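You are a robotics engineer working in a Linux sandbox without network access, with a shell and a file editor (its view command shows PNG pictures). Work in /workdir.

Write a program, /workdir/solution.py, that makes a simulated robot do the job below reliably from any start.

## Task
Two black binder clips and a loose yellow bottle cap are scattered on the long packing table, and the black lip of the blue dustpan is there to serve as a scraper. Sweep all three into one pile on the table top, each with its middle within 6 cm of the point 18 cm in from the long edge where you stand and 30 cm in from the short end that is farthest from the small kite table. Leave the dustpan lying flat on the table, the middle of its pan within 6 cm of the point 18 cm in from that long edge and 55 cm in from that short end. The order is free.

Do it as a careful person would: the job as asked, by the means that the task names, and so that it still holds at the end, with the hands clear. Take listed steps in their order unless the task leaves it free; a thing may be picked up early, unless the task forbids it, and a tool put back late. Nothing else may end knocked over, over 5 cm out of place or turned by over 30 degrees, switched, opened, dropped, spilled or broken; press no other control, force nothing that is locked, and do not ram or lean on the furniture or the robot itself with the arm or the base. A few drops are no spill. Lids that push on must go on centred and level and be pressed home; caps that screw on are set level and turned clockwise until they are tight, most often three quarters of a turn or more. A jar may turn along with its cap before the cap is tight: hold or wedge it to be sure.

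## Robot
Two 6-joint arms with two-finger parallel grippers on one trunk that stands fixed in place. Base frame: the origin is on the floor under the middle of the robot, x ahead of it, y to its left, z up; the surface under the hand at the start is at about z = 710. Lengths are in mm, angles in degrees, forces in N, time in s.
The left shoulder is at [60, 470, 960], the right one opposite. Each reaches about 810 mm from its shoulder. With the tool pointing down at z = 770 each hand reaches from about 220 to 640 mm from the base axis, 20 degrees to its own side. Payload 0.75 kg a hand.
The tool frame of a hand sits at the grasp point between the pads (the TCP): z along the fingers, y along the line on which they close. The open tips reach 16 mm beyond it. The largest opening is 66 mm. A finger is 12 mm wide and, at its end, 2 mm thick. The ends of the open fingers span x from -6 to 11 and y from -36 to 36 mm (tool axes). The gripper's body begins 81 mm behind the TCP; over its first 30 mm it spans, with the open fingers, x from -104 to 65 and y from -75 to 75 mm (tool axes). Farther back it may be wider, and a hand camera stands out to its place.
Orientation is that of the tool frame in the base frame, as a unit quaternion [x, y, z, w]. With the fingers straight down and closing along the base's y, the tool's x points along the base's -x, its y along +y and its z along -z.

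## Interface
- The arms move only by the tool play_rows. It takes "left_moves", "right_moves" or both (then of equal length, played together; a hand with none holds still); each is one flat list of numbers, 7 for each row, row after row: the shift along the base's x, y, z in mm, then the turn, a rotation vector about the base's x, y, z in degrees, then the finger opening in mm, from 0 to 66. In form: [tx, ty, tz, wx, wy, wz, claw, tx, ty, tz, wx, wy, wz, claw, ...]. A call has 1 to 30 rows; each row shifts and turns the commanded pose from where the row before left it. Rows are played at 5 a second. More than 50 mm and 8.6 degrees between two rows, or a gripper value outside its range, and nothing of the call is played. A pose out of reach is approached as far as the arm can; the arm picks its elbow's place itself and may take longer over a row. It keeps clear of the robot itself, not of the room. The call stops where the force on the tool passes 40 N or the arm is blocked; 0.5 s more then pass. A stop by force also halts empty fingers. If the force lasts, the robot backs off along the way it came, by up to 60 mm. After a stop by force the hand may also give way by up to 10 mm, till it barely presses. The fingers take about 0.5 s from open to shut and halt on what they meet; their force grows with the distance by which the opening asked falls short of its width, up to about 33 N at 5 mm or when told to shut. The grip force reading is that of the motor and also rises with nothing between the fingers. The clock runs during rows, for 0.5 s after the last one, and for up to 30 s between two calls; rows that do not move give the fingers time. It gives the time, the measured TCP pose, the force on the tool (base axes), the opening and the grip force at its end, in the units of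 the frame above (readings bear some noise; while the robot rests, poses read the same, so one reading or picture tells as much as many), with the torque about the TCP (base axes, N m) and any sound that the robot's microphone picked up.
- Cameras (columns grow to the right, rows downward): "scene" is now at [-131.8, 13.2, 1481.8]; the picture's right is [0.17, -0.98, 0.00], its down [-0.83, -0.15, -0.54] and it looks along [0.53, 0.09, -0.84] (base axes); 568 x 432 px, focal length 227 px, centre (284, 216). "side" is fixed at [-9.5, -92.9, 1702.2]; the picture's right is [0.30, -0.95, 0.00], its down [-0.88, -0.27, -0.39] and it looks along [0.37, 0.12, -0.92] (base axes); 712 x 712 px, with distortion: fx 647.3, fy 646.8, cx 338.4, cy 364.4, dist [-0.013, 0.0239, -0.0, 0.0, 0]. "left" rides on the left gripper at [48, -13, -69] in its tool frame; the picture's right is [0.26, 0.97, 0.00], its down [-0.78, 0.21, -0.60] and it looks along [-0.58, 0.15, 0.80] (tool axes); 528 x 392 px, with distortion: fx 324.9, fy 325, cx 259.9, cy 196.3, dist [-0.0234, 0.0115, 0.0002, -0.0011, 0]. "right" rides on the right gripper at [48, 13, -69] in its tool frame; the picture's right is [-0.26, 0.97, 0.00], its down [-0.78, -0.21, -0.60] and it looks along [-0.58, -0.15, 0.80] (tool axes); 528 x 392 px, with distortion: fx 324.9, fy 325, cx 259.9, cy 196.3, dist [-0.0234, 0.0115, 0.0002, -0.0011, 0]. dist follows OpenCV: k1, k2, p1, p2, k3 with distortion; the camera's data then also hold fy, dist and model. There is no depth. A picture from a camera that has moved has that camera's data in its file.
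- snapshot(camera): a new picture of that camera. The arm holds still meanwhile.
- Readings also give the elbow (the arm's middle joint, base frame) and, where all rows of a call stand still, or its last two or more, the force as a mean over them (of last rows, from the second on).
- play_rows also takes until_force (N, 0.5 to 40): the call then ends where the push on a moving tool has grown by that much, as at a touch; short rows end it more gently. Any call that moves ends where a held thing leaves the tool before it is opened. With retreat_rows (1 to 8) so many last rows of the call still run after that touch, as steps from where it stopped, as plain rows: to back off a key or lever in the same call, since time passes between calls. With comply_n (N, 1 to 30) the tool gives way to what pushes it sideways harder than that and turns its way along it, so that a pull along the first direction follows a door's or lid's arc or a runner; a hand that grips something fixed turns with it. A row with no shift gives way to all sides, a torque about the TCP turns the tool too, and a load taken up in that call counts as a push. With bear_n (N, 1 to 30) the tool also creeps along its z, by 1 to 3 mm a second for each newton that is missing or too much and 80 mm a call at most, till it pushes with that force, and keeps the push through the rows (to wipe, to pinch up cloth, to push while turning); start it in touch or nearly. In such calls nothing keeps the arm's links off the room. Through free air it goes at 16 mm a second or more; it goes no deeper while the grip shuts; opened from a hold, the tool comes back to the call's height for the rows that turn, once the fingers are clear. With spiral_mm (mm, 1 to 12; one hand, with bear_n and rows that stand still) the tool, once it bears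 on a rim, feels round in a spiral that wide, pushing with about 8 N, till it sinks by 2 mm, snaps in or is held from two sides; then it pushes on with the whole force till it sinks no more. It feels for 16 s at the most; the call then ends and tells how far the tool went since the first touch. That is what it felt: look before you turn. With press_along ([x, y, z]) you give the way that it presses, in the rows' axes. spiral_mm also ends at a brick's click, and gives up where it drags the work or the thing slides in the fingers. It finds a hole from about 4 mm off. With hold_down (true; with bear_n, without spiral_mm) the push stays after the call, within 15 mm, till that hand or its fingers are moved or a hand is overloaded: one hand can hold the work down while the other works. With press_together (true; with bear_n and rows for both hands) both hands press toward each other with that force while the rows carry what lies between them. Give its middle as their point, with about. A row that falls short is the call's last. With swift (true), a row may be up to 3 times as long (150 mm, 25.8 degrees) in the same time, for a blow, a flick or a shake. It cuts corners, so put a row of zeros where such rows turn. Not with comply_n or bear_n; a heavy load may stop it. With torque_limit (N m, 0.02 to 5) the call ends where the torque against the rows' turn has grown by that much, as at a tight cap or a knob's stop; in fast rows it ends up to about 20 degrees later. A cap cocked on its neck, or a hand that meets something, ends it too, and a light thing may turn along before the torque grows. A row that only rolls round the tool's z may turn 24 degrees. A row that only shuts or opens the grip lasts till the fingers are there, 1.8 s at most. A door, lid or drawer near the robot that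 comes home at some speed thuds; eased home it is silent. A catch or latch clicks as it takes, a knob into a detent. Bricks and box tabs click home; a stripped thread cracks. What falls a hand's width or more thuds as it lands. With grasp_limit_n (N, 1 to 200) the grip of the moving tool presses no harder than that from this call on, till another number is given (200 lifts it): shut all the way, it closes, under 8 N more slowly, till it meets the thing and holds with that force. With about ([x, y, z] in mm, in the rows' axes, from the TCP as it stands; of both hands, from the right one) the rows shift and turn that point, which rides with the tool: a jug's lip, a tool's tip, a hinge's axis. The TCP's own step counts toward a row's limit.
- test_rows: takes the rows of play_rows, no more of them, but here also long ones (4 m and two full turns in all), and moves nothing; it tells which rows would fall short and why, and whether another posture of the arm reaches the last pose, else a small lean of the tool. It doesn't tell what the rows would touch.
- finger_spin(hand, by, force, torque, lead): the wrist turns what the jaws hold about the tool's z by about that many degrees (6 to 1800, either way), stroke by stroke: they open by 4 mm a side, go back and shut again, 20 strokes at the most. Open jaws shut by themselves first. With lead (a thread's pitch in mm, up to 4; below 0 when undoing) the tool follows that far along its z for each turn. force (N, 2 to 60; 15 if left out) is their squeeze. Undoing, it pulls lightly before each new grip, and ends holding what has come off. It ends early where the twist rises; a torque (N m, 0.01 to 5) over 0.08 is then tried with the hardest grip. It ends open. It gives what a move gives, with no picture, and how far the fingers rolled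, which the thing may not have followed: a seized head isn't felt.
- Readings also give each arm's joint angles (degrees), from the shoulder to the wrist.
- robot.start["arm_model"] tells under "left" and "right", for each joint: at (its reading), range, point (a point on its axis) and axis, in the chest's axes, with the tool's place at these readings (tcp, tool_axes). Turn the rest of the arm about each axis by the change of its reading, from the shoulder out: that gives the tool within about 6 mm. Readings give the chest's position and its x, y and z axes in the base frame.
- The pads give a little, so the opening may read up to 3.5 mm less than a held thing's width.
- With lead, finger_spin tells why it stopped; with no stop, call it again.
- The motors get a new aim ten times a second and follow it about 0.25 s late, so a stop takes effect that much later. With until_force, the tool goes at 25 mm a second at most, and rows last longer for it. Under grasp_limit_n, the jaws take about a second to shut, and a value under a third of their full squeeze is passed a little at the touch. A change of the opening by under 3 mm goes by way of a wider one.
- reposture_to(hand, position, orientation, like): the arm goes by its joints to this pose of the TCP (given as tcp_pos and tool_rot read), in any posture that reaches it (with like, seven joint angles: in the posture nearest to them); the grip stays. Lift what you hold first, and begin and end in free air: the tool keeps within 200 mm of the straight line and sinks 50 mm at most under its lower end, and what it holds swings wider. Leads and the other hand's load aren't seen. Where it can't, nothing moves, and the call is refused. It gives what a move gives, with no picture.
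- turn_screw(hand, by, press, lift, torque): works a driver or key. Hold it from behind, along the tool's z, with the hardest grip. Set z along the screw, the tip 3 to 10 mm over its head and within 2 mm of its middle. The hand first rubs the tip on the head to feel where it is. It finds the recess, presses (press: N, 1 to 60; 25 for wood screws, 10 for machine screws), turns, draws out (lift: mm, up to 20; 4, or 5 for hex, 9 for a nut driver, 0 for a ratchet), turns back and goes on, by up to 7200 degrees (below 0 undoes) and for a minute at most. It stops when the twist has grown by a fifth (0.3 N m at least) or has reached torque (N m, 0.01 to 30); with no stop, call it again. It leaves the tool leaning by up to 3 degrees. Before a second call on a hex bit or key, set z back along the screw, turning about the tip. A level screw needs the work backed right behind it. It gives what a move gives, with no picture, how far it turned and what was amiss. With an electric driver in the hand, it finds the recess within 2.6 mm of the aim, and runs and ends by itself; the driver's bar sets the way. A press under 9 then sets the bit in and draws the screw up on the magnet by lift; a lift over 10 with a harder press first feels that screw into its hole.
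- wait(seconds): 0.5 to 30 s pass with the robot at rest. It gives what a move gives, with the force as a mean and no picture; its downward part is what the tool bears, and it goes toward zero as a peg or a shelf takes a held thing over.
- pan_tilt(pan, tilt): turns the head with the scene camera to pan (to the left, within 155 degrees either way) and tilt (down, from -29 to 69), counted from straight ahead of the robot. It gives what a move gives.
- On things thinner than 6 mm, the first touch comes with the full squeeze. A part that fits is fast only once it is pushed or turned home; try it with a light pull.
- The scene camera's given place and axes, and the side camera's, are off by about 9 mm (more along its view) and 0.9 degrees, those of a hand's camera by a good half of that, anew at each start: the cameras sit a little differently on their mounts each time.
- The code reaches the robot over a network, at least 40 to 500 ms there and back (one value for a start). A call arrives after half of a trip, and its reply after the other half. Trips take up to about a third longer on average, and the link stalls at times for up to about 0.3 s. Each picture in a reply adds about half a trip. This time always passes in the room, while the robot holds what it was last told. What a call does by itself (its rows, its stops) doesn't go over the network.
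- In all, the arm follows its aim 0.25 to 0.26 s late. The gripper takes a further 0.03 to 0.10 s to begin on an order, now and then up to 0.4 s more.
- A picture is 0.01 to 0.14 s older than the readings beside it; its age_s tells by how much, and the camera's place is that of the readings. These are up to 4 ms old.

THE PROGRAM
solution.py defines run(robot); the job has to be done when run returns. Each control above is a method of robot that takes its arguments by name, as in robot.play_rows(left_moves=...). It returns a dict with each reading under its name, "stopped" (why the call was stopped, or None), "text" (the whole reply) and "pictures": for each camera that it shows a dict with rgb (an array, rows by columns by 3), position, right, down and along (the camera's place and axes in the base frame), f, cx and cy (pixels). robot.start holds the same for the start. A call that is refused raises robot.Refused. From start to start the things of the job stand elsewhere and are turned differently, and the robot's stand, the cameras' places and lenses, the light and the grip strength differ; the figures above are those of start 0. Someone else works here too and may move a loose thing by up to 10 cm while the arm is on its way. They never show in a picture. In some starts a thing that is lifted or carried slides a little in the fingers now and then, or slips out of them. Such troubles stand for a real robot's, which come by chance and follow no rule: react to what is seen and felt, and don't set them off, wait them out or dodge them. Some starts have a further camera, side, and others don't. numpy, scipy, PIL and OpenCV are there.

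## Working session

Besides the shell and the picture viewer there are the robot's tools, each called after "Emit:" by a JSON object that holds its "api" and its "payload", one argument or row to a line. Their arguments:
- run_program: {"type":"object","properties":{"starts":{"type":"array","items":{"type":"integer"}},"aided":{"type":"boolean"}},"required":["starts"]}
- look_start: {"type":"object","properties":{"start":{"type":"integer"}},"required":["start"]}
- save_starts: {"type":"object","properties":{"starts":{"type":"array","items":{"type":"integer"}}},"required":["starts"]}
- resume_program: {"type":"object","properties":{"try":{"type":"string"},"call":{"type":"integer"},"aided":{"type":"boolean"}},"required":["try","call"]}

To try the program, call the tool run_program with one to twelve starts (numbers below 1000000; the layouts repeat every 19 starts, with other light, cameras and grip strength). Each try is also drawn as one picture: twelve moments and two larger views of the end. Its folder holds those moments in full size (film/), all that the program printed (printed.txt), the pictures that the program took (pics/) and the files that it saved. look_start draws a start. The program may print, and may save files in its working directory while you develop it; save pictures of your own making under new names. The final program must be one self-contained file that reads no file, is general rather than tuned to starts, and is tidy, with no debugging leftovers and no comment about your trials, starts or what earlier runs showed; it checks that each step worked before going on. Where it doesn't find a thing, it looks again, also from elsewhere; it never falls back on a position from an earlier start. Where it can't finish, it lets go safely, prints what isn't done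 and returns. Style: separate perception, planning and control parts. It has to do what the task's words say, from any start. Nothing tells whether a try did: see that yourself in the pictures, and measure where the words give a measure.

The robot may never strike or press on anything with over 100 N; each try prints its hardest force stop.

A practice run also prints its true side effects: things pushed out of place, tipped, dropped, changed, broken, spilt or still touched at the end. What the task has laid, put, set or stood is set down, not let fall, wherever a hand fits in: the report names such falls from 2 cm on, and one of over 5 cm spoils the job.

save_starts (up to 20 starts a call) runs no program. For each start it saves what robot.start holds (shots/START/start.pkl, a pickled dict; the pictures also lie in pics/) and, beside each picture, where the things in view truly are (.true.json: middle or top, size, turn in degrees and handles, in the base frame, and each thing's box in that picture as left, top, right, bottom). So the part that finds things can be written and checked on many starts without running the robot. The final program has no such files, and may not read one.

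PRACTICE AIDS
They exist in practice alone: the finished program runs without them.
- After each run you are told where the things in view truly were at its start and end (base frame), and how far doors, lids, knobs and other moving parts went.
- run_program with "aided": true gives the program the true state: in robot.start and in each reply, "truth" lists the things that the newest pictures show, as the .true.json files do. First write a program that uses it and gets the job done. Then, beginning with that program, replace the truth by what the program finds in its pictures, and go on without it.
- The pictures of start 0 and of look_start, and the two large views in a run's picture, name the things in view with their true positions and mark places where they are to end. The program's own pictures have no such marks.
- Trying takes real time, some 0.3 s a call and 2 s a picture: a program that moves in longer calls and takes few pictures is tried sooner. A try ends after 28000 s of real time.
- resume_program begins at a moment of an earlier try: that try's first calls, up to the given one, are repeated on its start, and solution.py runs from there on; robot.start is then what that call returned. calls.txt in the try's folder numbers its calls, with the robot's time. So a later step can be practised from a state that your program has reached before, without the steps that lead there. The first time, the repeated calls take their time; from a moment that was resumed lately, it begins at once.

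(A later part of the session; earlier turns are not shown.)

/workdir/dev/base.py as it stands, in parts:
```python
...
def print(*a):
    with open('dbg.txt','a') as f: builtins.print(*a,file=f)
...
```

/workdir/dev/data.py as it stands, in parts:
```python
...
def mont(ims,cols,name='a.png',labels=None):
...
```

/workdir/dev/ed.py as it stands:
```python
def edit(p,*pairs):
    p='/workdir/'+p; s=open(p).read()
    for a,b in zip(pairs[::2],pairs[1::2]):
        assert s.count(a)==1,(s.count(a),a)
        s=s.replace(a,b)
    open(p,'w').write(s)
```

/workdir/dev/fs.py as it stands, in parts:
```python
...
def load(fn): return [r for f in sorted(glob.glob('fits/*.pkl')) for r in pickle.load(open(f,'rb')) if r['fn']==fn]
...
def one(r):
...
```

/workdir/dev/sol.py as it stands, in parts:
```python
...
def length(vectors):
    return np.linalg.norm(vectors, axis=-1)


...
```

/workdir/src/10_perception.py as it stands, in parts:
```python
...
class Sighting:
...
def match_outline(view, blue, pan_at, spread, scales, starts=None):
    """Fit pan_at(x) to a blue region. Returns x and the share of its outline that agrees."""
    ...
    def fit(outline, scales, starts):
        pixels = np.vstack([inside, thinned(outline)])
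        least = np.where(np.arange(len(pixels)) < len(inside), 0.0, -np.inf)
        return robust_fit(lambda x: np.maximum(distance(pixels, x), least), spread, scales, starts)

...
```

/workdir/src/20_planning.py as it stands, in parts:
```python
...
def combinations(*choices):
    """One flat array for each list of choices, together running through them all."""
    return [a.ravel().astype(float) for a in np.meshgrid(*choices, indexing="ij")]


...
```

```bash
cd /workdir && for f in build.sh ed.py fs.py harvest.py short.py ends.py wrap.py shove.py moved.py; do echo "=== $f"; cat dev/$f; done; ls dev/fits | wc -l
```

```text
=== build.sh
#!/bin/bash
# build.sh [dev]: join the parts; with "dev", add the logging wrapper
cd /workdir; cat src/[0-9]*.py > dev/sol.py; cp dev/sol.py solution.py
[ "$1" = dev ] && cat dev/wrap.py >> solution.py
exit 0
=== ed.py
def edit(p,*pairs):
    p='/workdir/'+p; s=open(p).read()
    for a,b in zip(pairs[::2],pairs[1::2]):
        assert s.count(a)==1,(s.count(a),a)
        s=s.replace(a,b)
    open(p,'w').write(s)
=== fs.py
import sol,sys
from sol import *
from data import *
from multiprocessing import Pool
np.set_printoptions(suppress=True,precision=2,linewidth=200)
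def load(fn): return [r for f in sorted(glob.glob('fits/*.pkl')) for r in pickle.load(open(f,'rb')) if r['fn']==fn]
def outl(view,blue):
    brightness = np.where(ndimage.binary_fill_holes(blue | view.bluish), -1, view.light - 0.62)
    near_wood = ndimage.maximum_filter(view.chroma, 7) > 0.3
    background = np.where(near_wood, view.chroma - 0.3, brightness)
    return zero_crossings(background, ndimage.binary_dilation(blue, iterations=2)&~view.fingers)
mo=sol.match_outline; calls=[]
def mo2(view,blue,pan_at,*a):
    x,s=mo(view,blue,pan_at,*a); calls.append((blue,pan_at(x),x,s)); return x,s
sol.match_outline=mo2
def one(r):
    v=View(r['pic']).seen_from(Pose(*r['cam'])); calls.clear()
    if r['fn']=='tool_over_pan':
        L=pickle.load(open('../runs/'+r['run']+'/log.pkl','rb')); h=L[r['n']][1]['camera']
        m=np.all([View(l['pictures'][h]).black for n,kw,l,_ in L[:r['n']+1] if n=='start' or kw.get('camera')==h],axis=0)
        v.fingers=ndimage.binary_dilation(ndimage.binary_opening(m,np.ones((5,5))),iterations=5)
    res=getattr(sol,r['fn'])(v,*[Pose(*a) for a in r['args']])
    C=calls[:12]; o=outl(v,C[0][0])
    def st(c):
        d=np.abs(outline_distance(o,pan_shapes(v,c[1]))) if len(o) else np.array([99.]); return [c[3]]+[np.mean(d<t) for t in (2,3,4,6)]+[pan_mismatch(v,c[1])]
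    S=np.array([st(c) for c in C]); b=np.argmax(S[:,0]-3*S[:,-1]); w=[i for i in range(len(C)) if abs(wrap(C[i][1].yaw-C[b][1].yaw))>10]
    return dict(run=r['run'],n=r['n'],ok=res is not None,s=S[b],wrong=np.r_[S[w,:-1].max(0),S[w,-1].min()] if w else None,x=C[b][2],o=o,shapes=pan_shapes(v,C[b][1]))
if __name__=='__main__':
    fn=sys.argv[1]; R=load(fn)
    with Pool(2) as p: O=p.map(one,R)
    S=np.array([o['s'] for o in O]); print(fn,len(O),'failed',sum(not o['ok'] for o in O)); print(np.percentile(S,[0,2,10,50,100],axis=0))
    if fn=='find_pan': print('wrong',np.percentile([o['wrong'] for o in O],[0,50,100],axis=0))
    ims=[];lab=[]
    for i in np.argsort(S[:,0])[:9]:
        o=O[i]; print(o['run'],o['n'],o['ok'],o['s'],o['x'],len(o['o']))
        k=1 if fn=='tool_over_pan' else 3; im=cv2.resize(np.array(R[i]['pic']['rgb'],np.uint8),None,fx=k,fy=k)
        for q in o['o']: cv2.circle(im,tuple(((q+.5)*k).astype(int).tolist()),1,(255,0,0),-1)
        for s in o['shapes']: cv2.polylines(im,[cv2.convexHull(((s+.5)*k).astype(np.int32))],True,(0,255,0))
        if k>1: c=(np.vstack(o['shapes']).mean(0)*k).astype(int); im=im[max(c[1]-220,0):c[1]+220,max(c[0]-250,0):c[0]+250]
        ims.append(im); lab.append(o['run']+' %d'%o['n'])
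    mont(ims,3,name=fn+'.png',labels=lab)
=== harvest.py
# replay runs with their own solution.py and keep the inputs of the pan fits
import sys,glob,pickle,os,types,numpy as np,io,contextlib
from multiprocessing import Pool
def one(d):
    out='fits/'+os.path.basename(d)+'.pkl'
    if os.path.exists(out): return
    src=open(d+'/solution.py').read(); src=src.split('# ---- development logger')[0]+src.split('\n_dev()')[1]
    m=types.ModuleType('m'); sys.modules['m']=m; exec(src,m.__dict__)
    L=pickle.load(open(d+'/log.pkl','rb')); it=iter(L[1:]); R=[]; n=[0]
    class Fake:
        start=L[0][2]
        class Refused(Exception): pass
        def __getattr__(s,name):
            def f(**kw):
                e=next(it); n[0]+=1; assert e[0]==name and e[1].get('camera')==kw.get('camera'),(n,name,e[0]); return e[2]
            return f
    vi=m.View.__init__
    def vi2(s,p,*a): vi(s,p,*a); s.pic=p
    m.View.__init__=vi2
    P=lambda p:None if p is None else (p.pos,p.rot)
    def hk(name):
        f=getattr(m,name)
        def g(v,*a):
            r=f(v,*a); R.append(dict(fn=name,run=os.path.basename(d),n=n[0],pic=v.pic,cam=P(v.camera),args=[P(x) for x in a],ok=r is not None)); return r
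        setattr(m,name,g)
    for x in('find_pan','tool_over_pan','held_pan_error'): hk(x)
    try:
        with contextlib.redirect_stdout(io.StringIO()): m.run(Fake())
    except BaseException as e: print(d,'diverged',n,len(L),repr(e)[:80])
    K=[];bad=0
    for r in R:
        bad=bad+1 if not r['ok'] else bad
        if bad<4 or (r['ok'] and r['fn']!='find_pan'): K.append(r)
    pickle.dump(K,open(out,'wb'))
if __name__=='__main__':
    os.makedirs('fits',exist_ok=True)
    with Pool(2) as p: p.map(one,sorted(sum([glob.glob('../runs/'+a) for a in sys.argv[1:]],[])),1)
=== short.py
import glob,re,sys,numpy as np
R=[]
for f in sorted(sum([glob.glob('/workdir/runs/%s/dbg.txt'%a) for a in sys.argv[1:]],[])):
    seen=None; sw=None
    for l in open(f):
        if 'PRINT' in l: sw=None
        if ' SEEN ' in l:
            S=[(k,np.array([int(a),int(b)])) for k,a,b in re.findall(r'(cap|clip)\((-?\d+),(-?\d+)\)',l)]
            if sw and len(S)==len(seen):
                kind,yaw,pitch,E=sw; i=np.argmax([np.hypot(*(e-s[1])) for e,s in zip(E,seen)]); k=seen[i][0]
                a=np.radians(yaw+180*(kind=='drag')); u=np.array([np.cos(a),np.sin(a)]); v=np.array([-u[1],u[0]])
                C=[p for kk,p in S if kk==k and np.hypot(*(p-E[i]))<60 and abs((p-E[i])@v)<25]
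                if C:
                    p=min(C,key=lambda p:p@u); R.append((kind,k,pitch,round((E[i]-seen[i][1])@u),round((p-E[i])@u)))
            seen=S; sw=None
        m=re.search(r'SWEEP \w+ (\w+) .* yaw (-?\d+) pitch (\d+).* exp (.*)',l)
        if m: sw=(m[1],int(m[2]),int(m[3]),[np.array([int(a),int(b)]) for a,b in re.findall(r'\((-?\d+),(-?\d+)\)',m[4])])
for kind in('push','drag'):
    for k in('cap','clip'):
        for lo,hi in((0,55),(55,999)): print(kind,k,lo,sorted(r[4] for r in R if r[:2]==(kind,k) and lo<=r[3]<hi))
=== ends.py
# first and last scene picture of runs, as top views
from sol import *
from data import mont
import pickle,sys,glob
ims=[];lab=[]
for d in sorted(sum([glob.glob('/workdir/runs/'+a) for a in sys.argv[1:]],[])):
    L=pickle.load(open(d+'/log.pkl','rb')); S=[l['pictures']['scene'] for n,kw,l,h in L if n=='snapshot' and kw['camera']=='scene']
    cam=calibrate_head(View(S[0]))
    for p in (S[0],S[-1]):
        v=View(p).seen_from(cam); o=np.dstack([v.top_view(p['rgb'][...,i]) for i in range(3)]); w=v.top_view(v.warmth)
        o=np.clip(o*200/np.percentile(o[100:300,300:500,0],70),0,255); o[...,2]+=np.clip((0.95-w)*200,0,50); ims.append(np.clip(o,0,255).astype(np.uint8)[::-1,::-1][40:320,60:510]); lab.append(d.split('/')[-1])
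mont(ims,4,labels=lab)
=== wrap.py


# ---- development logger ----
import pickle, time, traceback
def _dev():
    global run
    np.set_printoptions(suppress=True, linewidth=200)
    st = dict(T={}, clock=0, n=0, job=None, log=[], depth=0)
    def P(*a):
        with open('dbg.txt', 'a') as f: print('%3d %5.1f' % (st['n'], st['clock']), *a, file=f)
    def I(v): return '(' + ','.join('%d' % round(x) for x in np.ravel(v)) + ')'
    def F(v): return '(' + ','.join('%.1f' % x for x in np.ravel(v)) + ')'
    def truepan():
        t = st['T'].get('dustpan')
        if not t: return None
        t = t[0]; c = np.array(t['centre']); hd = np.array(t['handles'][0])
        B = np.array([[a, b, d] for a in (-171.5, 171.5) for b in (-122.5, 122.5) for d in (-32, 32)])
        Rm = lambda v: turn('z', v[0]) @ turn('y', v[1]) @ turn('x', v[2])
        def f(v):
            R = Rm(v); z = (B @ R.T)[:, 2]
            return np.r_[R @ [-118.5, 0, 17] + c - hd, (np.degrees(np.arccos(np.clip(R[2, 2], -1, 1))) - t['tilt']) * 1.4, np.ptp(z) - np.diff(t['foot_top_z']), wrap(v[0] - t['yaw']) * 1.4]
        v = min([least_squares(f, [t['yaw'], t['tilt'], s], max_nfev=15) for s in (-3, 3)], key=lambda r: r.cost).x
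        return Pose(c + Rm(v) @ [171.5, 0, -32], Rm(v))
    def objs(): return ' '.join(n[0] + I(t['centre'][:2]) + ('^%d' % t['tilt'] if t.get('tilt', 0) > 8 else '') + ('z%d' % t['centre'][2] if abs(t['centre'][2] - 718) > 4 else '') for n in ('lid', 'binder clip') for t in st['T'].get(n, []))
    class Proxy:
        def __init__(s, r): s.r = r; s.start = r.start; s.Refused = r.Refused
        def __getattr__(s, name):
            def call(**kw):
                l = getattr(s.r, name)(**kw); st['n'] += 1; st['clock'] = l.get('clock', st['clock'])
                if l.get('truth'):
                    T = {}
                    for t in l['truth']: T.setdefault(t['name'], []).append(t)
                    st['T'].update(T)
                j = st['job']
                st['log'].append((name, kw, l, None if j is None or j.holder is None else (j.holder.hand, j.hinge, j.held_pan().pos, j.held_pan().rot)))
                if name == 'play_rows':
                    h = list(kw)[0].split('_')[0]; pan = truepan(); a = j.rig.arms[h]; j.rig.readings = l
                    if j.holder is a or l['stopped']:
                        out = ['   ', h[0], len(kw[h + '_moves']) // 7, 'tcp' + I(l[h + '_tcp_pos']), 'op%.0f' % l[h + '_opening'], 'F%d' % length(l[h + '_force'])]
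                        if pan is not None:
                            rel = pan.rot.T @ a.tool.rot @ TOOL_DOWN
                            out += ['lip' + I(pan.pos[:2]), 'z' + I(pan.points(np.array([[0, 122, 0], [0, -122, 0]]))[:, 2] - 710), 'y%d p%d' % (pan.yaw, -np.degrees(np.arcsin(pan.rot[2, 0]))), 'rel' + I(to_rotvec(rel)), 'g' + I((a.reading().pos - pan.pos) @ pan.rot)]
                            o = objs()
                            if o != st.get('o'): out.append(o); st['o'] = o
                        P(*out, *(['STOP', l['stopped']] if l['stopped'] else []))
                    for w in ('reach', 'short', 'thud', 'clear of', 'sound'):
                        if w in l['text']: P('    TEXT', l['text'][max(0, l['text'].index(w) - 80):l['text'].index(w) + 120].replace('\n', ' | ')); break
                return l
            return call
    def hook(owner, name, before=None, after=None):
        f = owner[name] if isinstance(owner, dict) else getattr(owner, name)
        def g(*a, **k):
            if before: P(before(*a, **k))
            r = f(*a, **k)
            if after: P(after(r, *a, **k))
            return r
        owner.__setitem__(name, g) if isinstance(owner, dict) else setattr(owner, name, g)
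    G = globals()
    import builtins
    def pr(*a, **k):
        builtins.print(*a, **k)
        if not k: P('PRINT', *a)
    G['print'] = pr
    hook(Job, 'sweep', lambda j, s: 'SWEEP %s %s %s->%s yaw %d pitch %d skew %d bank %d score %d exp %s' % (j.holder.hand, 'drag' if s.drawn else 'push', I(s.start), I(s.lip_at(s.travel)), wrap(s.front + 180 * s.drawn), s.pitch, round(s.front - s.course), s.bank, s.score, ' '.join(I(s.meeting(t)[0]) for t in j.world.litter)))
    hook(Job, 'lay_down', lambda j, r, *a, **k: 'LAY %s lip %s yaw %d lean %d slide %s' % (j.holder.hand, I(r.lip), r.yaw, r.lean, I(r.slide)))
    hook(Job, 'pick_up', lambda j, a, r: 'PICK %s lean %d slide %d pan lip %s yaw %.1f' % (a.hand, r.lean, r.slide, I(j.pan.pos[:2]), j.pan.yaw) + (' true %s %.1f' % (I(truepan().pos[:2]), truepan().yaw) if truepan() else ''))
    hook(Job, 'pull_out', lambda j, a, g, e: 'PULL %s %s->%s rel %s pan lip %s yaw %.1f' % (a.hand, I(g.pos), I(e.pos), I(to_rotvec(j.pan.rot.T @ g.rot @ TOOL_DOWN)), I(j.pan.pos[:2]), j.pan.yaw))
    hook(Job, 'survey', after=lambda r, j: 'TABLE pile %s yaw %.2f' % (F(j.world.pile), j.world.table.yaw))
    hook(Job, 'search', after=lambda r, j, *a, **k: 'SEEN ' + ' '.join('%s%s:%d' % (t.kind, I(t.xy), length(t.xy - j.world.pile)) for t in r))
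    hook(G, 'held_pan_error', after=lambda r, *a: '  hold ' + ('None' if r is None else '%s %s hinge %.1f' % (F(r[0]), F(r[1]), st['job'].hinge + r[2])))
    hook(G, 'tool_over_pan', after=lambda r, v, t, p: '  over ' + ('None' if r is None else '%s %s' % (F(r.pos - t.pos), F(to_rotvec(r.rot @ t.rot.T)))))
    init = Job.__init__
    def init2(j, r): init(j, r); st['job'] = j
    Job.__init__ = init2
    run0 = run
    def run(robot):
        try: run0(Proxy(robot))
        except Exception: P(traceback.format_exc()); raise
        finally:
            j = st['job']
            P('END', objs(), *(['pan middle', I(j.pan.point(PAN_MIDDLE)[:2] - j.world.pan_goal)] if j and j.pan and j.world else []))
            pickle.dump([('start', {}, robot.start, None)] + st['log'], open('log.pkl', 'wb'))
_dev()
=== shove.py


_work = Job.work
def work(j):
    j.look_with_free_hands(); arm = j.rig.arms['right']; pan = j.pan
    lean, roll = combinations(range(-40, 21, 10), range(-40, 41, 10))
    holds = turn("x", roll) @ turn("y", -lean) @ turn("z", 180 * (abs(pan.yaw) > 150)) @ TOOL_DOWN
    g = Pose(np.tile(pan.point(GRIP), (len(holds), 1)), pan.rot @ holds)
    e = Pose(g.pos + ([-30, -90, 0] if abs(pan.yaw) > 150 else [-80, 0, 0]), g.rot)
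    room = np.min([slack('right', t) for t in (g, e, over(g, 80), over(e, 80))], axis=0)
    b = np.argmin(np.where(room > 3, np.hypot(lean, roll) + 2 * lack(room, 15), np.inf))
    for _ in range(3):
        try: j.pull_out(arm, g[b], e[b]); break
        except Setback as s: print('prelude', s); break
    _work(j)
Job.work = work
=== moved.py
from sol import *
import pickle
W=pickle.load(open('worlds.pkl','rb'))
for k,(tb,c,L,lip,yaw) in enumerate(W):
    w=World(Table(*tb),c,[Sighting(*l) for l in L]); out=[]
    for d in (60,100):
        s=''
        for a in range(0,360,20):
            pan=pan_pose(lip+d*heading(a),yaw)
            r=[h for h in ('right','left') if plan_pick_up(w,h,pan)]
            ch=r[0][0] if r else 'X'
            if not r:
                p=plan_pull_out(w,'right',pan) or plan_pull_out(w,'left',pan)
                if p: ch='f' if abs(wrap(p[0].yaw-yaw))>90 else str(round(abs(np.degrees(np.arcsin(p[0].rot[2,1])))/10))
                if ch=='X' and w.table.inset(pan_pose(lip+d*heading(a),yaw).point([-130,0,0])[:2])<40: ch='-'
            s+= '.' if ch=='r' else ch
        out.append(s)
    print(k,'edge',tb[0][0],'centre',np.round(pan_pose(lip,yaw).point([-171,0,0])[:2]),round(yaw),*out)
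32
```

```bash
cd /workdir && for f in sim.py lay.py strokes.py; do echo "=== $f"; cat dev/$f; done; dev/build.sh; cp -r src dev/src_v4
```

```text
=== sim.py
from sol import *
from data import *
import time,sys,pickle,os
np.set_printoptions(suppress=True,precision=0,linewidth=200)
if not os.path.exists('worlds.pkl'):
    W=[]
    for k,D in survey().items():
        v=View(D['scene_ahead']); v=v.seen_from(calibrate_head(v)); T={(t['name'],tuple(t.get('centre',[]))):t for n in D if isinstance(D[n],dict) and n!='start' for t in D[n]['truth']}.values()
        tb=(np.array([D['xe'],D['ye']],float),0.); L=[('cap' if t['name']=='lid' else 'clip',np.array(t['centre'][:2]),1) for t in T if t['name'] in('lid','binder clip')]
        pan=find_pan(v); W.append((tb,find_clutter(v,Table(*tb),find_litter(v,Table(*tb)),pan),L,pan.pos[:2],pan.yaw))
    pickle.dump(W,open('worlds.pkl','wb'))
W=pickle.load(open('worlds.pkl','rb')); eye=np.array([-142,0,1471.])
DR=[]
def sim(w,pan):
    out=[]; hand='right'; hold=False; n=0; done=[]
    for it in range(25):
        if not hold:
            if not w.strays() and w.pan_in_place(pan): return out,True
            r=plan_pick_up(w,hand,pan)
            if r is None: hand=OTHER[hand]; r=plan_pick_up(w,hand,pan)
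            if r is None: return out+['NOPICK %s %d'%(pan.point([-171,0,0])[:2],pan.yaw)],False
            out.append('%s(l%d s%d)'%(hand[0].upper(),r.lean,r.slide)); tool=r.stages(40)[-1][0]; hold=True; n+=1; continue
        pl=[t.xy for t in w.litter]; way=plan_stand_aside(w,hand,tool,40,eye,pl)
        if way: tool=way[-1]; out.append('v%d'%hiding(hand,tool,pan_held_by(tool,40),eye,pl))
        s=StrokePlanner(hand,40,30 if n==1 else 60,done).next_stroke(w); r=None
        if s is None:
            r=None if w.strays() else plan_lay_down(w,hand,40)
            if r is None: r=plan_lay_down(w,hand,40,OTHER[hand])
            if r is None: s=StrokePlanner(hand,40,np.inf,done).next_stroke(w); out.append('forced')
            if r is None and s is None: return out+['STUCK'],False
        way=plan_carry(hand,tool,s.stages(40)[0][0] if s else r.stages(40)[-1][0],40)
        if way is None: out.append('NOWAY')
        elif len(way)>1: out.append('hub')
        if s:
            tool=s.stages(40)[-1][0]; E=[s.meeting(t)[0] for t in w.litter]; DR.append((hand,s))
            mv=''.join(str(i) for i,(t,e) in enumerate(zip(w.litter,E)) if length(t.xy-e)>1)
            for t,e in zip(w.litter,E): t.xy=e
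            out.append('%s%s:%d%s/p%d/sc%d/T%d'%(('B' if s.bank else '')+('drag' if s.drawn else 'push'),mv,wrap(s.course),'k%d'%round(s.front-s.course) if abs(s.front-s.course)>1 else '',s.pitch,s.score,-clutter_score(w,s[None])[0]))
        else:
            pan=pan_pose(r.lip,r.yaw); out.append('lay%s y%d l%d s%d'%(pan.point(PAN_MIDDLE)[:2]-w.pan_goal,r.yaw,r.lean,r.slide)); hold=False; hand=OTHER[hand]
    return out,False
if __name__=='__main__':
  ims=[]
  for k,(tb,c,L,lip,yaw) in enumerate(W):
    t=time.time(); out,ok=sim(World(Table(*tb),c,[Sighting(*l) for l in sorted(L,key=lambda l:(l[0],-l[1][1]))]),pan_pose(lip,yaw)); print(k,ok,'%.1fs'%(time.time()-t),' '.join(out))
    im=np.full(c.shape+(3,),255,np.uint8); im[Table(*tb).inset(MAP_XY)>0]=(230,200,150); im[c>0]=(170,170,220); im[MAP_XY[...,0]<169]//=2
    px=lambda p:np.round((np.array(p)-MAP_ORIGIN)/2).astype(np.int32)[...,::-1]
    for l in L: cv2.circle(im,px(l[1]).tolist(),7,(0,0,0),-1)
    cv2.circle(im,px(Table(*tb).place(180,300)).tolist(),30,(0,150,0))
    for h,s in DR:
        e=s.landing_points(np.array([-121.5,121.5])); d=s.lip_at(s.travel)-s.start; col=(255,0,0) if h=='right' else (0,0,255)
        cv2.polylines(im,[px([e[0],e[1],e[1]+d,e[0]+d]).copy()],True,col); cv2.polylines(im,[px(e).copy()],False,col,2)
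    DR.clear(); ims.append(im[::-1,::-1][90:,50:490])
  mont(ims,4,labels=range(19))
=== lay.py
from sol import *
import pickle
W=pickle.load(open('worlds.pkl','rb')); seen=set()
for k,(tb,c,L,lip,yaw) in enumerate(W):
    if tuple(tb[0]) in seen: continue
    seen.add(tuple(tb[0])); T=Table(*tb); p=T.place(180,300)
    w=World(T,c,[Sighting(kd,p+28*heading(a),1) for kd,a in(('cap',-150),('clip',-40),('clip',90))])
    print(k,tb[0],*[h+' '+''.join('G' if plan_lay_down(w,h,hg) else 'o' if plan_lay_down(w,h,hg,OTHER[h]) else 's' if plan_lay_down(w,h,hg,h) else 'X' for hg in range(-5,91,5)) for h in HANDS])
=== strokes.py
# per stroke: plan against truth
import re,glob,sys,numpy as np
from sol import heading,bearing,wrap,length
N=lambda s:[int(x) for x in re.findall(r'-?\d+',s)]
rows=[]
for d in sorted(sum([glob.glob('/workdir/runs/'+a) for a in sys.argv[1:]],[])):
    L=open(d+'/dbg.txt').read().split('\n'); objs=None; cur=None
    for l in L:
        if ' SWEEP ' in l: m=re.search(r'SWEEP (\w+) (\w+) (\S+) yaw (\S+) pitch (\S+) skew (\S+)(.*?)score',l); cur=dict(m=m,M=[],o=objs)
        if ' tcp(' in l:
            o=re.findall(r' [lb]\((-?\d+),(-?\d+)\)',l)
            if len(o)==3: objs=np.array(o,float)
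            if cur and 'lip(' in l:
                cur['M'].append(N(l[l.index('lip('):l.index(' rel')]))
                if len(cur['M'])==1: cur['o']=objs
        if cur and (' SEEN' in l or 'PRINT' in l):
            M=np.array([m for m in cur['M'] if min(m[2:4])<12]); m=cur['m']
            if len(M)>=3:
                k=length(objs-cur['o']).argmax(); dv=objs[k]-cur['o'][k]; P=np.reshape(N(m[3]),(2,2)); front=M[1,4]+180*(m[2]=='drag'); c=bearing(P[1]-P[0])
                rows.append((int(m[6]),'cap' if k==0 else 'clip',m[2],d.split('/')[-1],'p'+m[5],m[7],'moved %d'%length(dv),'lipdir %d thingdir %d'%(wrap(bearing(M[2,:2]-M[0,:2])-front),wrap(bearing(dv)-front)),'yawerr %d'%wrap(M[1,4]-int(m[4])),'enderr %d %d'%((M[2,:2]-P[1])@heading(c),(M[2,:2]-P[1])@heading(c+90)),'z',*[tuple(x.tolist()) for x in M[:3,2:4]]))
            cur=None
for r in sorted(rows): print(*r)
```

```bash
cd /workdir/dev && python -c "
from ed import edit
edit('src/10_perception.py',
'''    x, share = match_outline(view, blue, pan_at, [3, 3, 3, 1.5, 1.5, 1.5], (20, 5, 1.2))
    believable = share > 0.55 and''',
'''    spread = [3, 3, 3, 1.5, 1.5, 1.5]
    starts = [np.r_[0, 0, 0, roll * pan.rot[:, 0]] for roll in (0, -5, 5, -10, 10)]
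    fits = [match_outline(view, blue, pan_at, spread, (20, 5, 1.2), [x]) for x in starts]
    x, share = max(fits, key=lambda fit: fit[1])
    believable = share > 0.55 and''')
" && ./build.sh && time python fs.py tool_over_pan
```

```text
tool_over_pan 99 failed 4
[[0.84 0.75 0.82 0.85 0.85 0.  ]
 [0.9  0.78 0.85 0.91 0.96 0.  ]
 [0.92 0.82 0.93 0.97 1.   0.  ]
 [0.96 0.93 0.99 1.   1.   0.  ]
 [1.   1.   1.   1.   1.   0.04]]
017_start6 44 True [0.84 0.83 0.85 0.85 0.85 0.  ] [ 4.32 -0.77  0.19 -2.36 -0.89 -0.73] 510
017_start1902 9 True [0.9  0.8  0.85 0.9  1.   0.  ] [-0.04  0.4   1.84 -1.3   1.46 -1.86] 493
016_start1911 9 True [0.9  0.82 0.86 0.91 1.   0.  ] [0.48 1.05 1.8  1.85 0.56 0.42] 888
016_start1913 28 True [0.9  0.91 0.92 0.92 0.92 0.  ] [ 2.28  2.26  0.29  0.49  1.37 -1.15] 469
017_start1902 21 True [0.9  0.75 0.82 0.99 1.   0.  ] [-1.5   2.4   1.39 -2.04  0.28 -2.12] 387
015_start99 38 True [0.9  0.82 0.91 0.98 0.98 0.01] [-2.79 -0.06 -1.82 -2.19 -1.12  3.25] 401
017_start17 51 True [0.91 0.78 0.95 0.99 1.   0.03] [-0.06  0.22 -0.67 -1.86 -0.3   1.9 ] 288
015_start7 39 True [0.91 0.87 0.96 0.96 0.96 0.03] [-0.26  3.61 -5.62  1.77 -1.66 -2.17] 391
017_start7 63 True [0.91 0.85 0.96 0.96 0.96 0.02] [-0.77  2.37 -6.19  1.45 -2.22 -2.06] 389
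real	1m6.225s
user	2m6.235s
sys	0m3.010s
```

```bash
cd /workdir/dev && cat > fs2.py <<'EOF'
from fs import *
def two(r):
    o=one(r); return o,[(c[3],c[2]) for c in calls]
if __name__=='__main__':
    R=load('tool_over_pan')
    with Pool(2) as p: O=p.map(two,R)
    ims=[];lab=[]
    for r,(o,C) in zip(R,O):
        S=np.array([c[0] for c in C]); x=C[S.argmax()][1]
        if not o['ok'] or S[0]<S.max()-0.02 or length(x[:3])>9 or length(x[3:])>7:
            print(o['run'],o['n'],o['ok'],S,x)
            im=np.array(r['pic']['rgb'],np.uint8)
            for s in o['shapes']: cv2.polylines(im,[cv2.convexHull(((s+.5)).astype(np.int32))],True,(0,255,0))
            ims.append(im); lab.append(o['run']+' %d'%o['n'])
    X=np.array([o['x'] for o,_ in O if o['ok']]); print(np.percentile(length(X[:,:3]),[50,90,100]),np.percentile(length(X[:,3:]),[50,90,100]))
    W=[c[0] for o,C in O for c in C if length(c[1]-o['x'])>4]; print('wrong',len(W),np.sort(W)[-10:])
    mont(ims[:12],4,name='top2.png',labels=lab[:12])
EOF
python fs2.py
```

```text
016_start1900 9 True [0.98 0.98 0.98 0.98 0.98] [ 0.54  2.24 -1.42 -2.01 -1.12  7.29]
016_start1902 50 True [0.95 0.95 0.95 0.76 0.95] [ 3.04 13.69 -2.32  1.67  3.37  2.  ]
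016_start1909 9 True [0.97 0.97 0.97 0.97 0.97] [ 4.24  0.34  1.76  3.63 -1.42 -6.26]
016_start1909 39 True [0.96 0.96 0.96 0.96 0.96] [ 1.81  9.75 -1.39 -0.1   3.57  4.53]
016_start1909 44 True [0.96 0.96 0.96 0.96 0.96] [ 2.08  9.57 -1.4  -0.09  3.56  4.52]
016_start1909 49 True [0.96 0.96 0.96 0.96 0.96] [ 1.58 10.24 -2.73 -0.08  3.54  4.56]
016_start1909 189 True [0.96 0.96 0.96 0.96 0.96] [ 1.94  9.87 -1.33 -0.07  3.61  4.51]
016_start1914 50 True [0.94 0.94 0.94 0.94 0.94] [-7.82 -4.94  0.54 -1.66 -2.82 -2.02]
017_start0 9 True [1. 1. 1. 1. 1.] [ 0.71 -2.75 -2.56  0.29  0.01  7.19]
017_start0 22 True [0.99 0.99 0.52 0.99 0.52] [-0.41 -4.57 -4.33  0.27 -0.6   7.93]
017_start0 35 True [0.99 0.99 0.99 0.99 0.99] [-0.19  0.64 -0.65 -2.34 -0.57  7.22]
017_start1901 80 False [0.98 0.98 0.98 0.98 0.98] [15.   18.19 -6.25  1.31  2.9   2.73]
017_start1901 83 False [0.98 0.98 0.98 0.98 0.98] [12.88 19.16 -6.99  1.19  2.82  2.08]
017_start1901 89 False [0.73 0.74 0.73 0.74 0.97] [13.06 17.05 -4.23  1.63  3.08  2.81]
017_start1901 98 False [0.73 0.73 0.73 0.73 0.97] [13.11 16.92 -4.08  1.62  3.17  2.77]
017_start1902 74 True [0.94 0.75 0.94 0.75 0.94] [ 3.59 14.08 -2.56  1.64  3.27  2.06]
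017_start1902 87 True [0.96 0.96 0.96 0.77 0.96] [ 4.4  14.26 -2.79  1.62  3.65  1.76]
[ 3.78  8.6  15.18] [3.49 5.71 7.95]
wrong 29 [0.74 0.74 0.75 0.75 0.76 0.76 0.77 0.77 0.83 0.88]
```

```bash
cd /workdir && grep -v '^ *[0-9]* *[0-9.]*     [lr] ' runs/017_start1901/dbg.txt | head -70; sed -n '/^ 7[0-9] /,/^11[0-9] /p' runs/017_start1901/dbg.txt | grep '     [lr] ' | head -20
```

```text
  5   8.8 TABLE pile (355.8,39.9) yaw 0.19
  7   8.8 SEEN cap(272,-71):138 clip(461,-87):165 clip(243,62):114
  7   8.8 PULL right (403,-255,751)->(323,-255,751) rel (0,0,0) pan lip (410,-489) yaw -88.4
 10  16.8   over (2.1,1.7,0.3) (-2.0,1.4,3.3)
 20  32.4 SEEN cap(272,-71):138 clip(461,-87):165 clip(242,61):115
 20  32.4 PICK right lean 8 slide 35 pan lip (338,-488) yaw -87.3 true (337,-494) -87.1
 23  43.3   over (5.3,1.1,0.0) (-2.7,1.5,3.4)
 30  53.4   hold (-8.2,-3.5,1.6) (0.1,-1.5,-0.1) hinge 42.1
 31  53.4 SEEN cap(272,-71):138 clip(461,-88):165 clip(243,62):115
 31  53.4 SWEEP right push (459,-171)->(323,-35) yaw 135 pitch 47 skew 0 bank 0 score 159 exp (268,-67) (354,19) (243,62)
 34  66.2   hold (-5.6,3.6,-1.0) (0.6,-0.6,-0.1) hinge 42.4
 41  76.1   hold (5.9,-2.8,-3.2) (0.6,-0.6,0.3) hinge 34.6
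 42  76.1 SEEN cap(269,-67):137 clip(361,24):16 clip(242,62):115
 42  76.1 SWEEP right drag (211,-119)->(318,-136) yaw 171 pitch 39 skew 0 bank 0 score -4 exp (358,-81) (361,24) (242,62)
 44  82.2   hold (0.6,0.4,-1.8) (-1.5,0.2,-0.5) hinge 37.5
 51  92.2   hold (0.3,1.1,0.1) (-0.6,0.1,-1.1) hinge 31.6
 53  93.6   hold (-0.4,0.6,1.0) (-0.2,0.0,-0.2) hinge 32.4
 54  93.6 SEEN cap(364,-84):123 clip(361,24):16 clip(243,62):115
 54  93.6 SWEEP right push (367,-119)->(359,-4) yaw 93 pitch 47 skew 0 bank 0 score 146 exp (358,12) (361,24) (243,62)
 56  99.7   hold (1.4,0.0,0.8) (0.0,-0.3,1.2) hinge 32.4
 63 108.5   hold (-1.0,-2.5,3.1) (0.0,-0.2,-0.3) hinge 25.5
 65 109.7   hold (-1.0,1.8,1.6) (-0.0,0.1,0.1) hinge 25.9
 66 109.7 SEEN cap(355,11):29 clip(363,34):9 clip(242,63):115
 66 109.7 LAY right lip (504,-230) yaw -45 lean 8 slide (0)
 68 118.9   hold (3.2,-3.8,-2.8) (-0.5,0.5,-0.4) hinge 35.2
 76 132.3 SEEN cap(355,11):28 clip(363,35):9 clip(243,65):115
 76 132.3 PICK left lean 24 slide 0 pan lip (510,-223) yaw -44.4 true (509,-225) -44.2
 80 138.1   over None
 83 139.6   over None
 83 139.6 PRINT Trying again: the dustpan is not under the hand
 86 143.2 SEEN cap(355,11):29 clip(363,35):9 clip(243,65):115
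 86 143.2 PICK left lean 24 slide 0 pan lip (510,-223) yaw -44.4 true (509,-225) -44.2
 89 148.0   over None
 92 149.8   over None
 92 149.8 PRINT Trying again: the dustpan is not under the hand
 95 153.3 SEEN cap(355,11):29 clip(363,35):9 clip(243,64):115
 95 153.3 PICK left lean 24 slide 0 pan lip (510,-223) yaw -44.5 true (509,-225) -44.2
 98 158.1   over (-8.1,-3.6,16.4) (6.3,3.8,4.6)
100 161.7 PRINT Trying again: the left arm stopped: stopped in row 4 (left hand): the force on the tool passed its limit at 40 N (the readings are from after the stop); the commanded pose is now the measured one
103 165.4 SEEN cap(355,11):29 clip(363,35):9 clip(243,65):115
103 165.4 PICK right lean 8 slide 0 pan lip (545,-226) yaw -37.8 true (545,-228) -37.6
106 171.8   over (4.4,-2.3,0.3) (-2.9,0.5,2.8)
113 181.8   hold (-1.6,-5.7,2.3) (0.3,-0.2,0.1) hinge 38.2
114 181.8 SEEN cap(355,11):29 clip(364,34):9 clip(243,64):115
114 181.8 SWEEP right drag (169,3)->(301,-33) yaw 175 pitch 47 skew 11 bank 0 score 158 exp (355,11) (364,34) (334,44)
117 194.2   hold (-9.9,3.2,-0.2) (-0.5,0.0,-1.6) hinge 39.6
124 204.3   hold (-1.8,-1.5,1.4) (-0.0,-0.0,0.4) hinge 40.1
126 206.2   hold (-0.6,-4.1,-0.9) (-0.1,-0.0,1.5) hinge 41.0
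126 206.2 SEEN cap(355,11):29 clip(335,36):21 clip(368,34):13
126 206.2 LAY right lip (239,-210) yaw -180 lean 8 slide (0)
128 208.4   hold (4.4,3.7,-3.5) (0.2,0.0,-0.7) hinge 41.4
135 219.7 SEEN cap(355,11):28 clip(335,36):21 clip(367,34):12
135 219.7 PRINT The clips and the cap are in the pile, and the dustpan lies at its place.
135 219.7 END l(352,10) b(328,53) b(381,45) pan middle (8,1)
 70 123.5     r 5 tcp(340,-57,768) op22 F15 lip(508,-226) z(0,0) y-44 p3 rel(0,-12,0) g(-242,1,43)
 71 124.5     r 2 tcp(337,-56,753) op22 F16 lip(509,-224) z(0,0) y-43 p0 rel(0,-8,-1) g(-241,2,43)
 72 126.1     r 3 tcp(337,-56,751) op66 F13 lip(509,-225) z(0,0) y-44 p0 rel(0,-8,0) g(-241,1,41)
100 161.7     l 4 tcp(357,-73,778) op66 F10 lip(544,-231) z(54,55) y-38 p-14 rel(-4,-14,-4) g(-233,7,75) STOP stopped in row 4 (left hand): the force on the tool passed its limit at 40 N (the readings are from after the stop); the commanded pose is now the measured one
110 176.8     r 3 tcp(355,-80,749) op22 F10 lip(545,-229) z(0,0) y-37 p0 rel(0,-8,0) g(-241,2,39)
```

View /workdir/pics/top2.png

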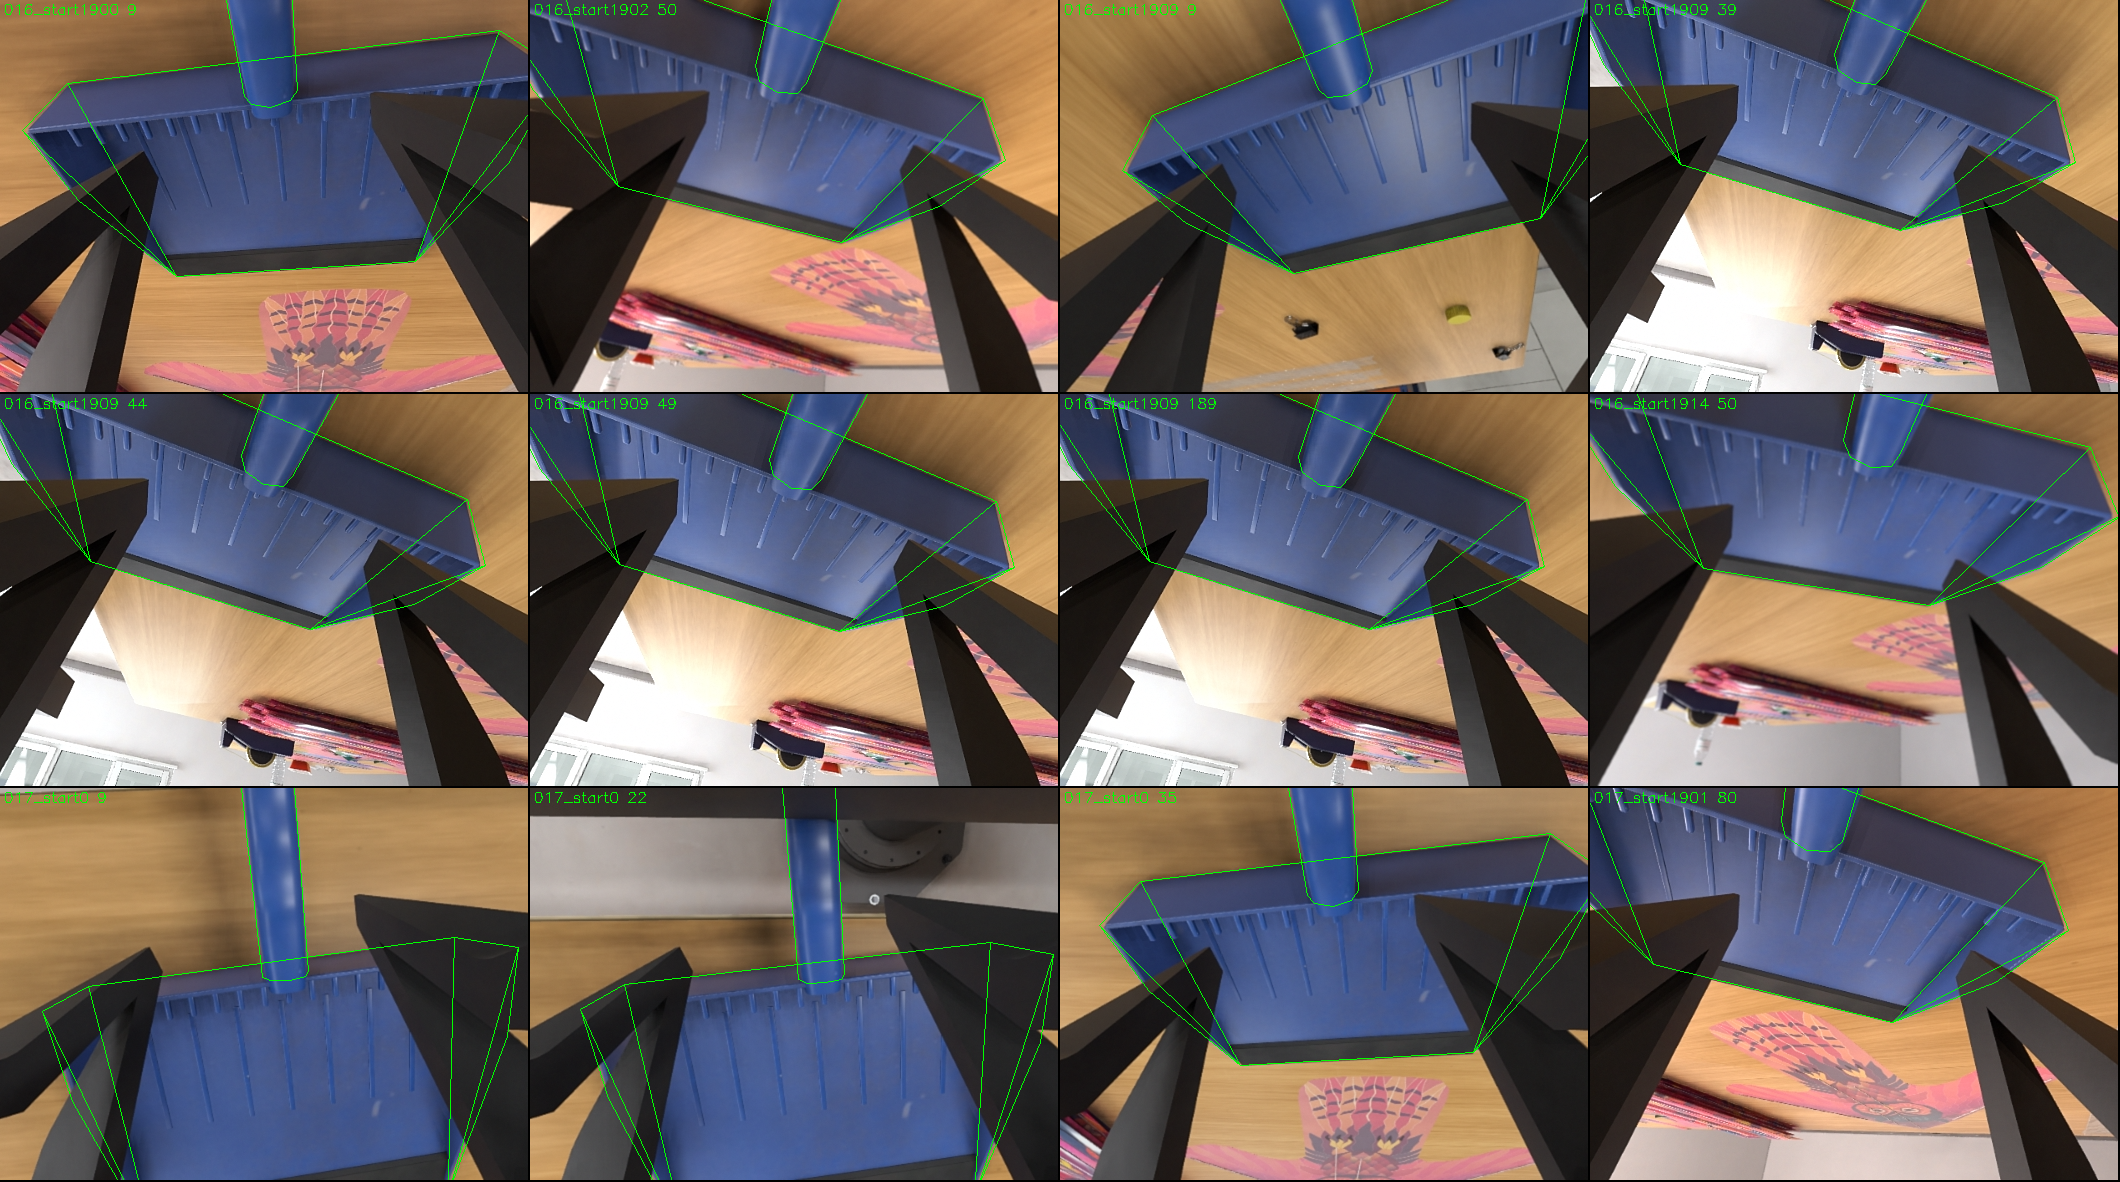

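```bash
cd /workdir/dev && python -c "
from ed import edit
edit('src/10_perception.py',
'''    spread = [3, 3, 3, 1.5, 1.5, 1.5]
    starts = [np.r_[0, 0, 0, roll * pan.rot[:, 0]] for roll in (0, -5, 5, -10, 10)]
''','''    spread = [4, 4, 3, 1.5, 1.5, 1.5]
    starts = [np.r_[aside * pan.rot[:, 1], 0, 0, 0] for aside in (0, -14, 14, -28, 28)]
''',
'believable = share > 0.55 and length(x[:3]) < 20 and','believable = share > 0.78 and length(x[:3]) < 40 and')
" && ./build.sh && time python fs2.py
```

```text
016_start1900 9 True [0.98 0.98 0.98 0.98 0.98] [ 0.54  2.25 -1.42 -2.01 -1.12  7.29]
016_start1902 50 True [0.95 0.76 0.95 0.76 0.95] [ 3.05 13.7  -2.32  1.66  3.37  2.  ]
016_start1909 9 True [0.97 0.97 0.97 0.97 0.97] [ 4.25  0.34  1.77  3.63 -1.42 -6.26]
016_start1909 39 True [0.96 0.96 0.96 0.96 0.96] [ 1.81  9.77 -1.39 -0.1   3.57  4.52]
016_start1909 44 True [0.96 0.96 0.96 0.71 0.96] [ 2.08  9.59 -1.4  -0.09  3.56  4.52]
016_start1909 49 True [0.96 0.96 0.96 0.71 0.96] [ 1.58 10.25 -2.73 -0.08  3.54  4.55]
016_start1909 189 True [0.96 0.96 0.96 0.96 0.96] [ 1.94  9.89 -1.32 -0.07  3.61  4.51]
016_start1914 50 True [0.94 0.94 0.94 0.94 0.94] [-8.3  -5.39  0.51 -1.59 -2.94 -1.88]
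017_start0 9 True [1.   1.   1.   0.51 1.  ] [ 0.73 -2.77 -2.55  0.3   0.02  7.18]
017_start0 22 True [0.99 0.99 0.58 0.99 0.58] [-0.39 -4.58 -4.31  0.28 -0.59  7.92]
017_start0 35 True [0.99 0.99 0.99 0.68 0.99] [-0.19  0.64 -0.65 -2.34 -0.57  7.22]
017_start1901 80 True [0.98 0.98 0.98 0.98 0.98] [16.03 19.14 -6.83  1.04  3.02  2.55]
017_start1901 83 True [0.99 0.99 0.99 0.99 0.99] [13.58 19.82 -7.32  1.    2.93  2.02]
017_start1901 89 True [0.74 0.74 0.98 0.74 0.98] [13.12 17.18 -4.01  1.59  3.18  2.75]
017_start1901 98 True [0.73 0.73 0.98 0.73 0.98] [13.15 17.01 -3.96  1.59  3.23  2.73]
017_start1902 74 True [0.95 0.75 0.95 0.75 0.95] [ 3.6  14.1  -2.54  1.64  3.28  2.05]
017_start1902 87 True [0.96 0.78 0.96 0.78 0.96] [ 4.41 14.28 -2.8   1.61  3.65  1.76]
[ 3.82  9.94 25.88] [3.5  5.66 7.95]
wrong 66 [0.78 0.78 0.78 0.81 0.82 0.82 0.83 0.84 0.88 0.88]
real	1m5.569s
user	2m0.501s
sys	0m2.609s
```

```bash
cd /workdir/dev && (python moved.py > moved0.txt & python lay.py > lay0.txt; wait) && python -c "
from ed import edit
edit('src/20_planning.py','LEANS = (-30, -15, 0, 8, 16, 24)','LEANS = (-20, -10, 0, 8, 16, 24)','combinations(range(-40, 21, 10), range(-40, 41, 10), (0, 180))','combinations(range(-20, 21, 10), range(-40, 41, 10), (0, 180))')
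" && ./build.sh && (python moved.py > moved1.txt & python lay.py > lay1.txt; wait); cat moved0.txt moved1.txt lay0.txt lay1.txt
```

```text
0 edge 220.0 centre [ 368. -259.] 4 ......0000000..... .....001111100....
1 edge 170.0 centre [ 404. -316.] -88 .................. ..................
2 edge 220.0 centre [ 316. -333.] 86 ........121....... .......23432......
3 edge 220.0 centre [ 333. -232.] -86 .................. .......12321......
4 edge 170.0 centre [ 321. -333.] -180 ......000001111... ......00011111111.
5 edge 220.0 centre [ 392. -301.] 88 .................. ..................
6 edge 220.0 centre [ 362. -250.] 0 .....000000000.... .....000000000....
7 edge 170.0 centre [ 313. -282.] -93 ........111....... .......23432......
8 edge 220.0 centre [ 399. -318.] -3 .......00000...... ......0000000.....
9 edge 220.0 centre [ 338. -379.] 86 .................. ........222.......
10 edge 170.0 centre [ 333. -240.] -93 .................. .......12221......
11 edge 220.0 centre [ 410. -367.] 90 .................. ..................
12 edge 220.0 centre [ 314. -384.] 90 .................. .......23332......
13 edge 220.0 centre [ 329. -325.] 89 .................. .......12321......
14 edge 220.0 centre [ 402. -345.] 3 ........000....... ......0000000.....
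15 edge 270.0 centre [ 436. -207.] 1 .................. ........000.......
16 edge 170.0 centre [ 308. -392.] 90 ........121....... .......33433......
17 edge 120.0 centre [ 309. -318.] 90 ........111....... .......23432......
18 edge 220.0 centre [ 402. -264.] -177 .................. .........0........
0 edge 220.0 centre [ 368. -259.] 4 ......0000000..... .....0012f2100....
1 edge 170.0 centre [ 404. -316.] -88 .................. ..................
2 edge 220.0 centre [ 316. -333.] 86 ........121....... .......23432......
3 edge 220.0 centre [ 333. -232.] -86 .................. .......12321......
4 edge 170.0 centre [ 321. -333.] -180 ......0000011..... ......00011111111.
5 edge 220.0 centre [ 392. -301.] 88 .................. ..................
6 edge 220.0 centre [ 362. -250.] 0 .....000000000.... .....000fff000....
7 edge 170.0 centre [ 313. -282.] -93 ........111....... .......23432......
8 edge 220.0 centre [ 399. -318.] -3 .......00000...... ......0000000.....
9 edge 220.0 centre [ 338. -379.] 86 .................. ........222.......
10 edge 170.0 centre [ 333. -240.] -93 .................. .......12221......
11 edge 220.0 centre [ 410. -367.] 90 .................. ..................
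12 edge 220.0 centre [ 314. -384.] 90 .................. .......23332......
13 edge 220.0 centre [ 329. -325.] 89 .................. .......12321......
14 edge 220.0 centre [ 402. -345.] 3 ........000....... ......0000000.....
15 edge 270.0 centre [ 436. -207.] 1 .................. ........000.......
16 edge 170.0 centre [ 308. -392.] 90 ........121....... .......33433......
17 edge 120.0 centre [ 309. -318.] 90 ........111....... .......23432......
18 edge 220.0 centre [ 402. -264.] -177 .................. .........0........
0 [220. 440.] left sooGGGGGGGGGGGGGGGGG right GGGGGGGGGGGGGGGGGGGG
1 [170. 340.] left sssssoGGGGGGGoooGGGG right GGGGGGGGGGGGGGGGGGGG
2 [220. 340.] left sssssooGGGGooosooGGG right GGGGGGGGGGGGGGGGGGGG
4 [170. 390.] left ssooGGGGGGGGGGGGGGGG right GGGGGGGGGGGGGGGGGGGG
6 [220. 540.] left GGGGGGGGGGGGGGGGGGGG right GGGGGGGGGGGGGGGGGGGG
8 [220. 390.] left sssooGGGGGGGGGGGGGGG right GGGGGGGGGGGGGGGGGGGG
15 [270. 490.] left ooGGGGGGGGGGGGGGGGGG right GGGGGGGGGGGGGGGGGGGG
17 [120. 440.] left oGGGGGGGGGGGGGGGGGGG right GGGGGGGGGGGGGGGGGGGG
0 [220. 440.] left sooGGGGGGGGGGGGGGGGG right GGGGGGGGGGGGGGGGGGGG
1 [170. 340.] left sssssoGGGGGGGoooGGGG right GGGGGGGGGGGGGGGGGGGG
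2 [220. 340.] left sssssooGGGGooosooGGG right GGGGGGGGGGGGGGGGGGGG
4 [170. 390.] left ssooGGGGGGGGGGGGGGGG right GGGGGGGGGGGGGGGGGGGG
6 [220. 540.] left GGGGGGGGGGGGGGGGGGGG right GGGGGGGGGGGGGGGGGGGG
8 [220. 390.] left sssooGGGGGGGGGGGGGGG right GGGGGGGGGGGGGGGGGGGG
15 [270. 490.] left ooGGGGGGGGGGGGGGGGGG right GGGGGGGGGGGGGGGGGGGG
17 [120. 440.] left oGGGGGGGGGGGGGGGGGGG right GGGGGGGGGGGGGGGGGGGG
```

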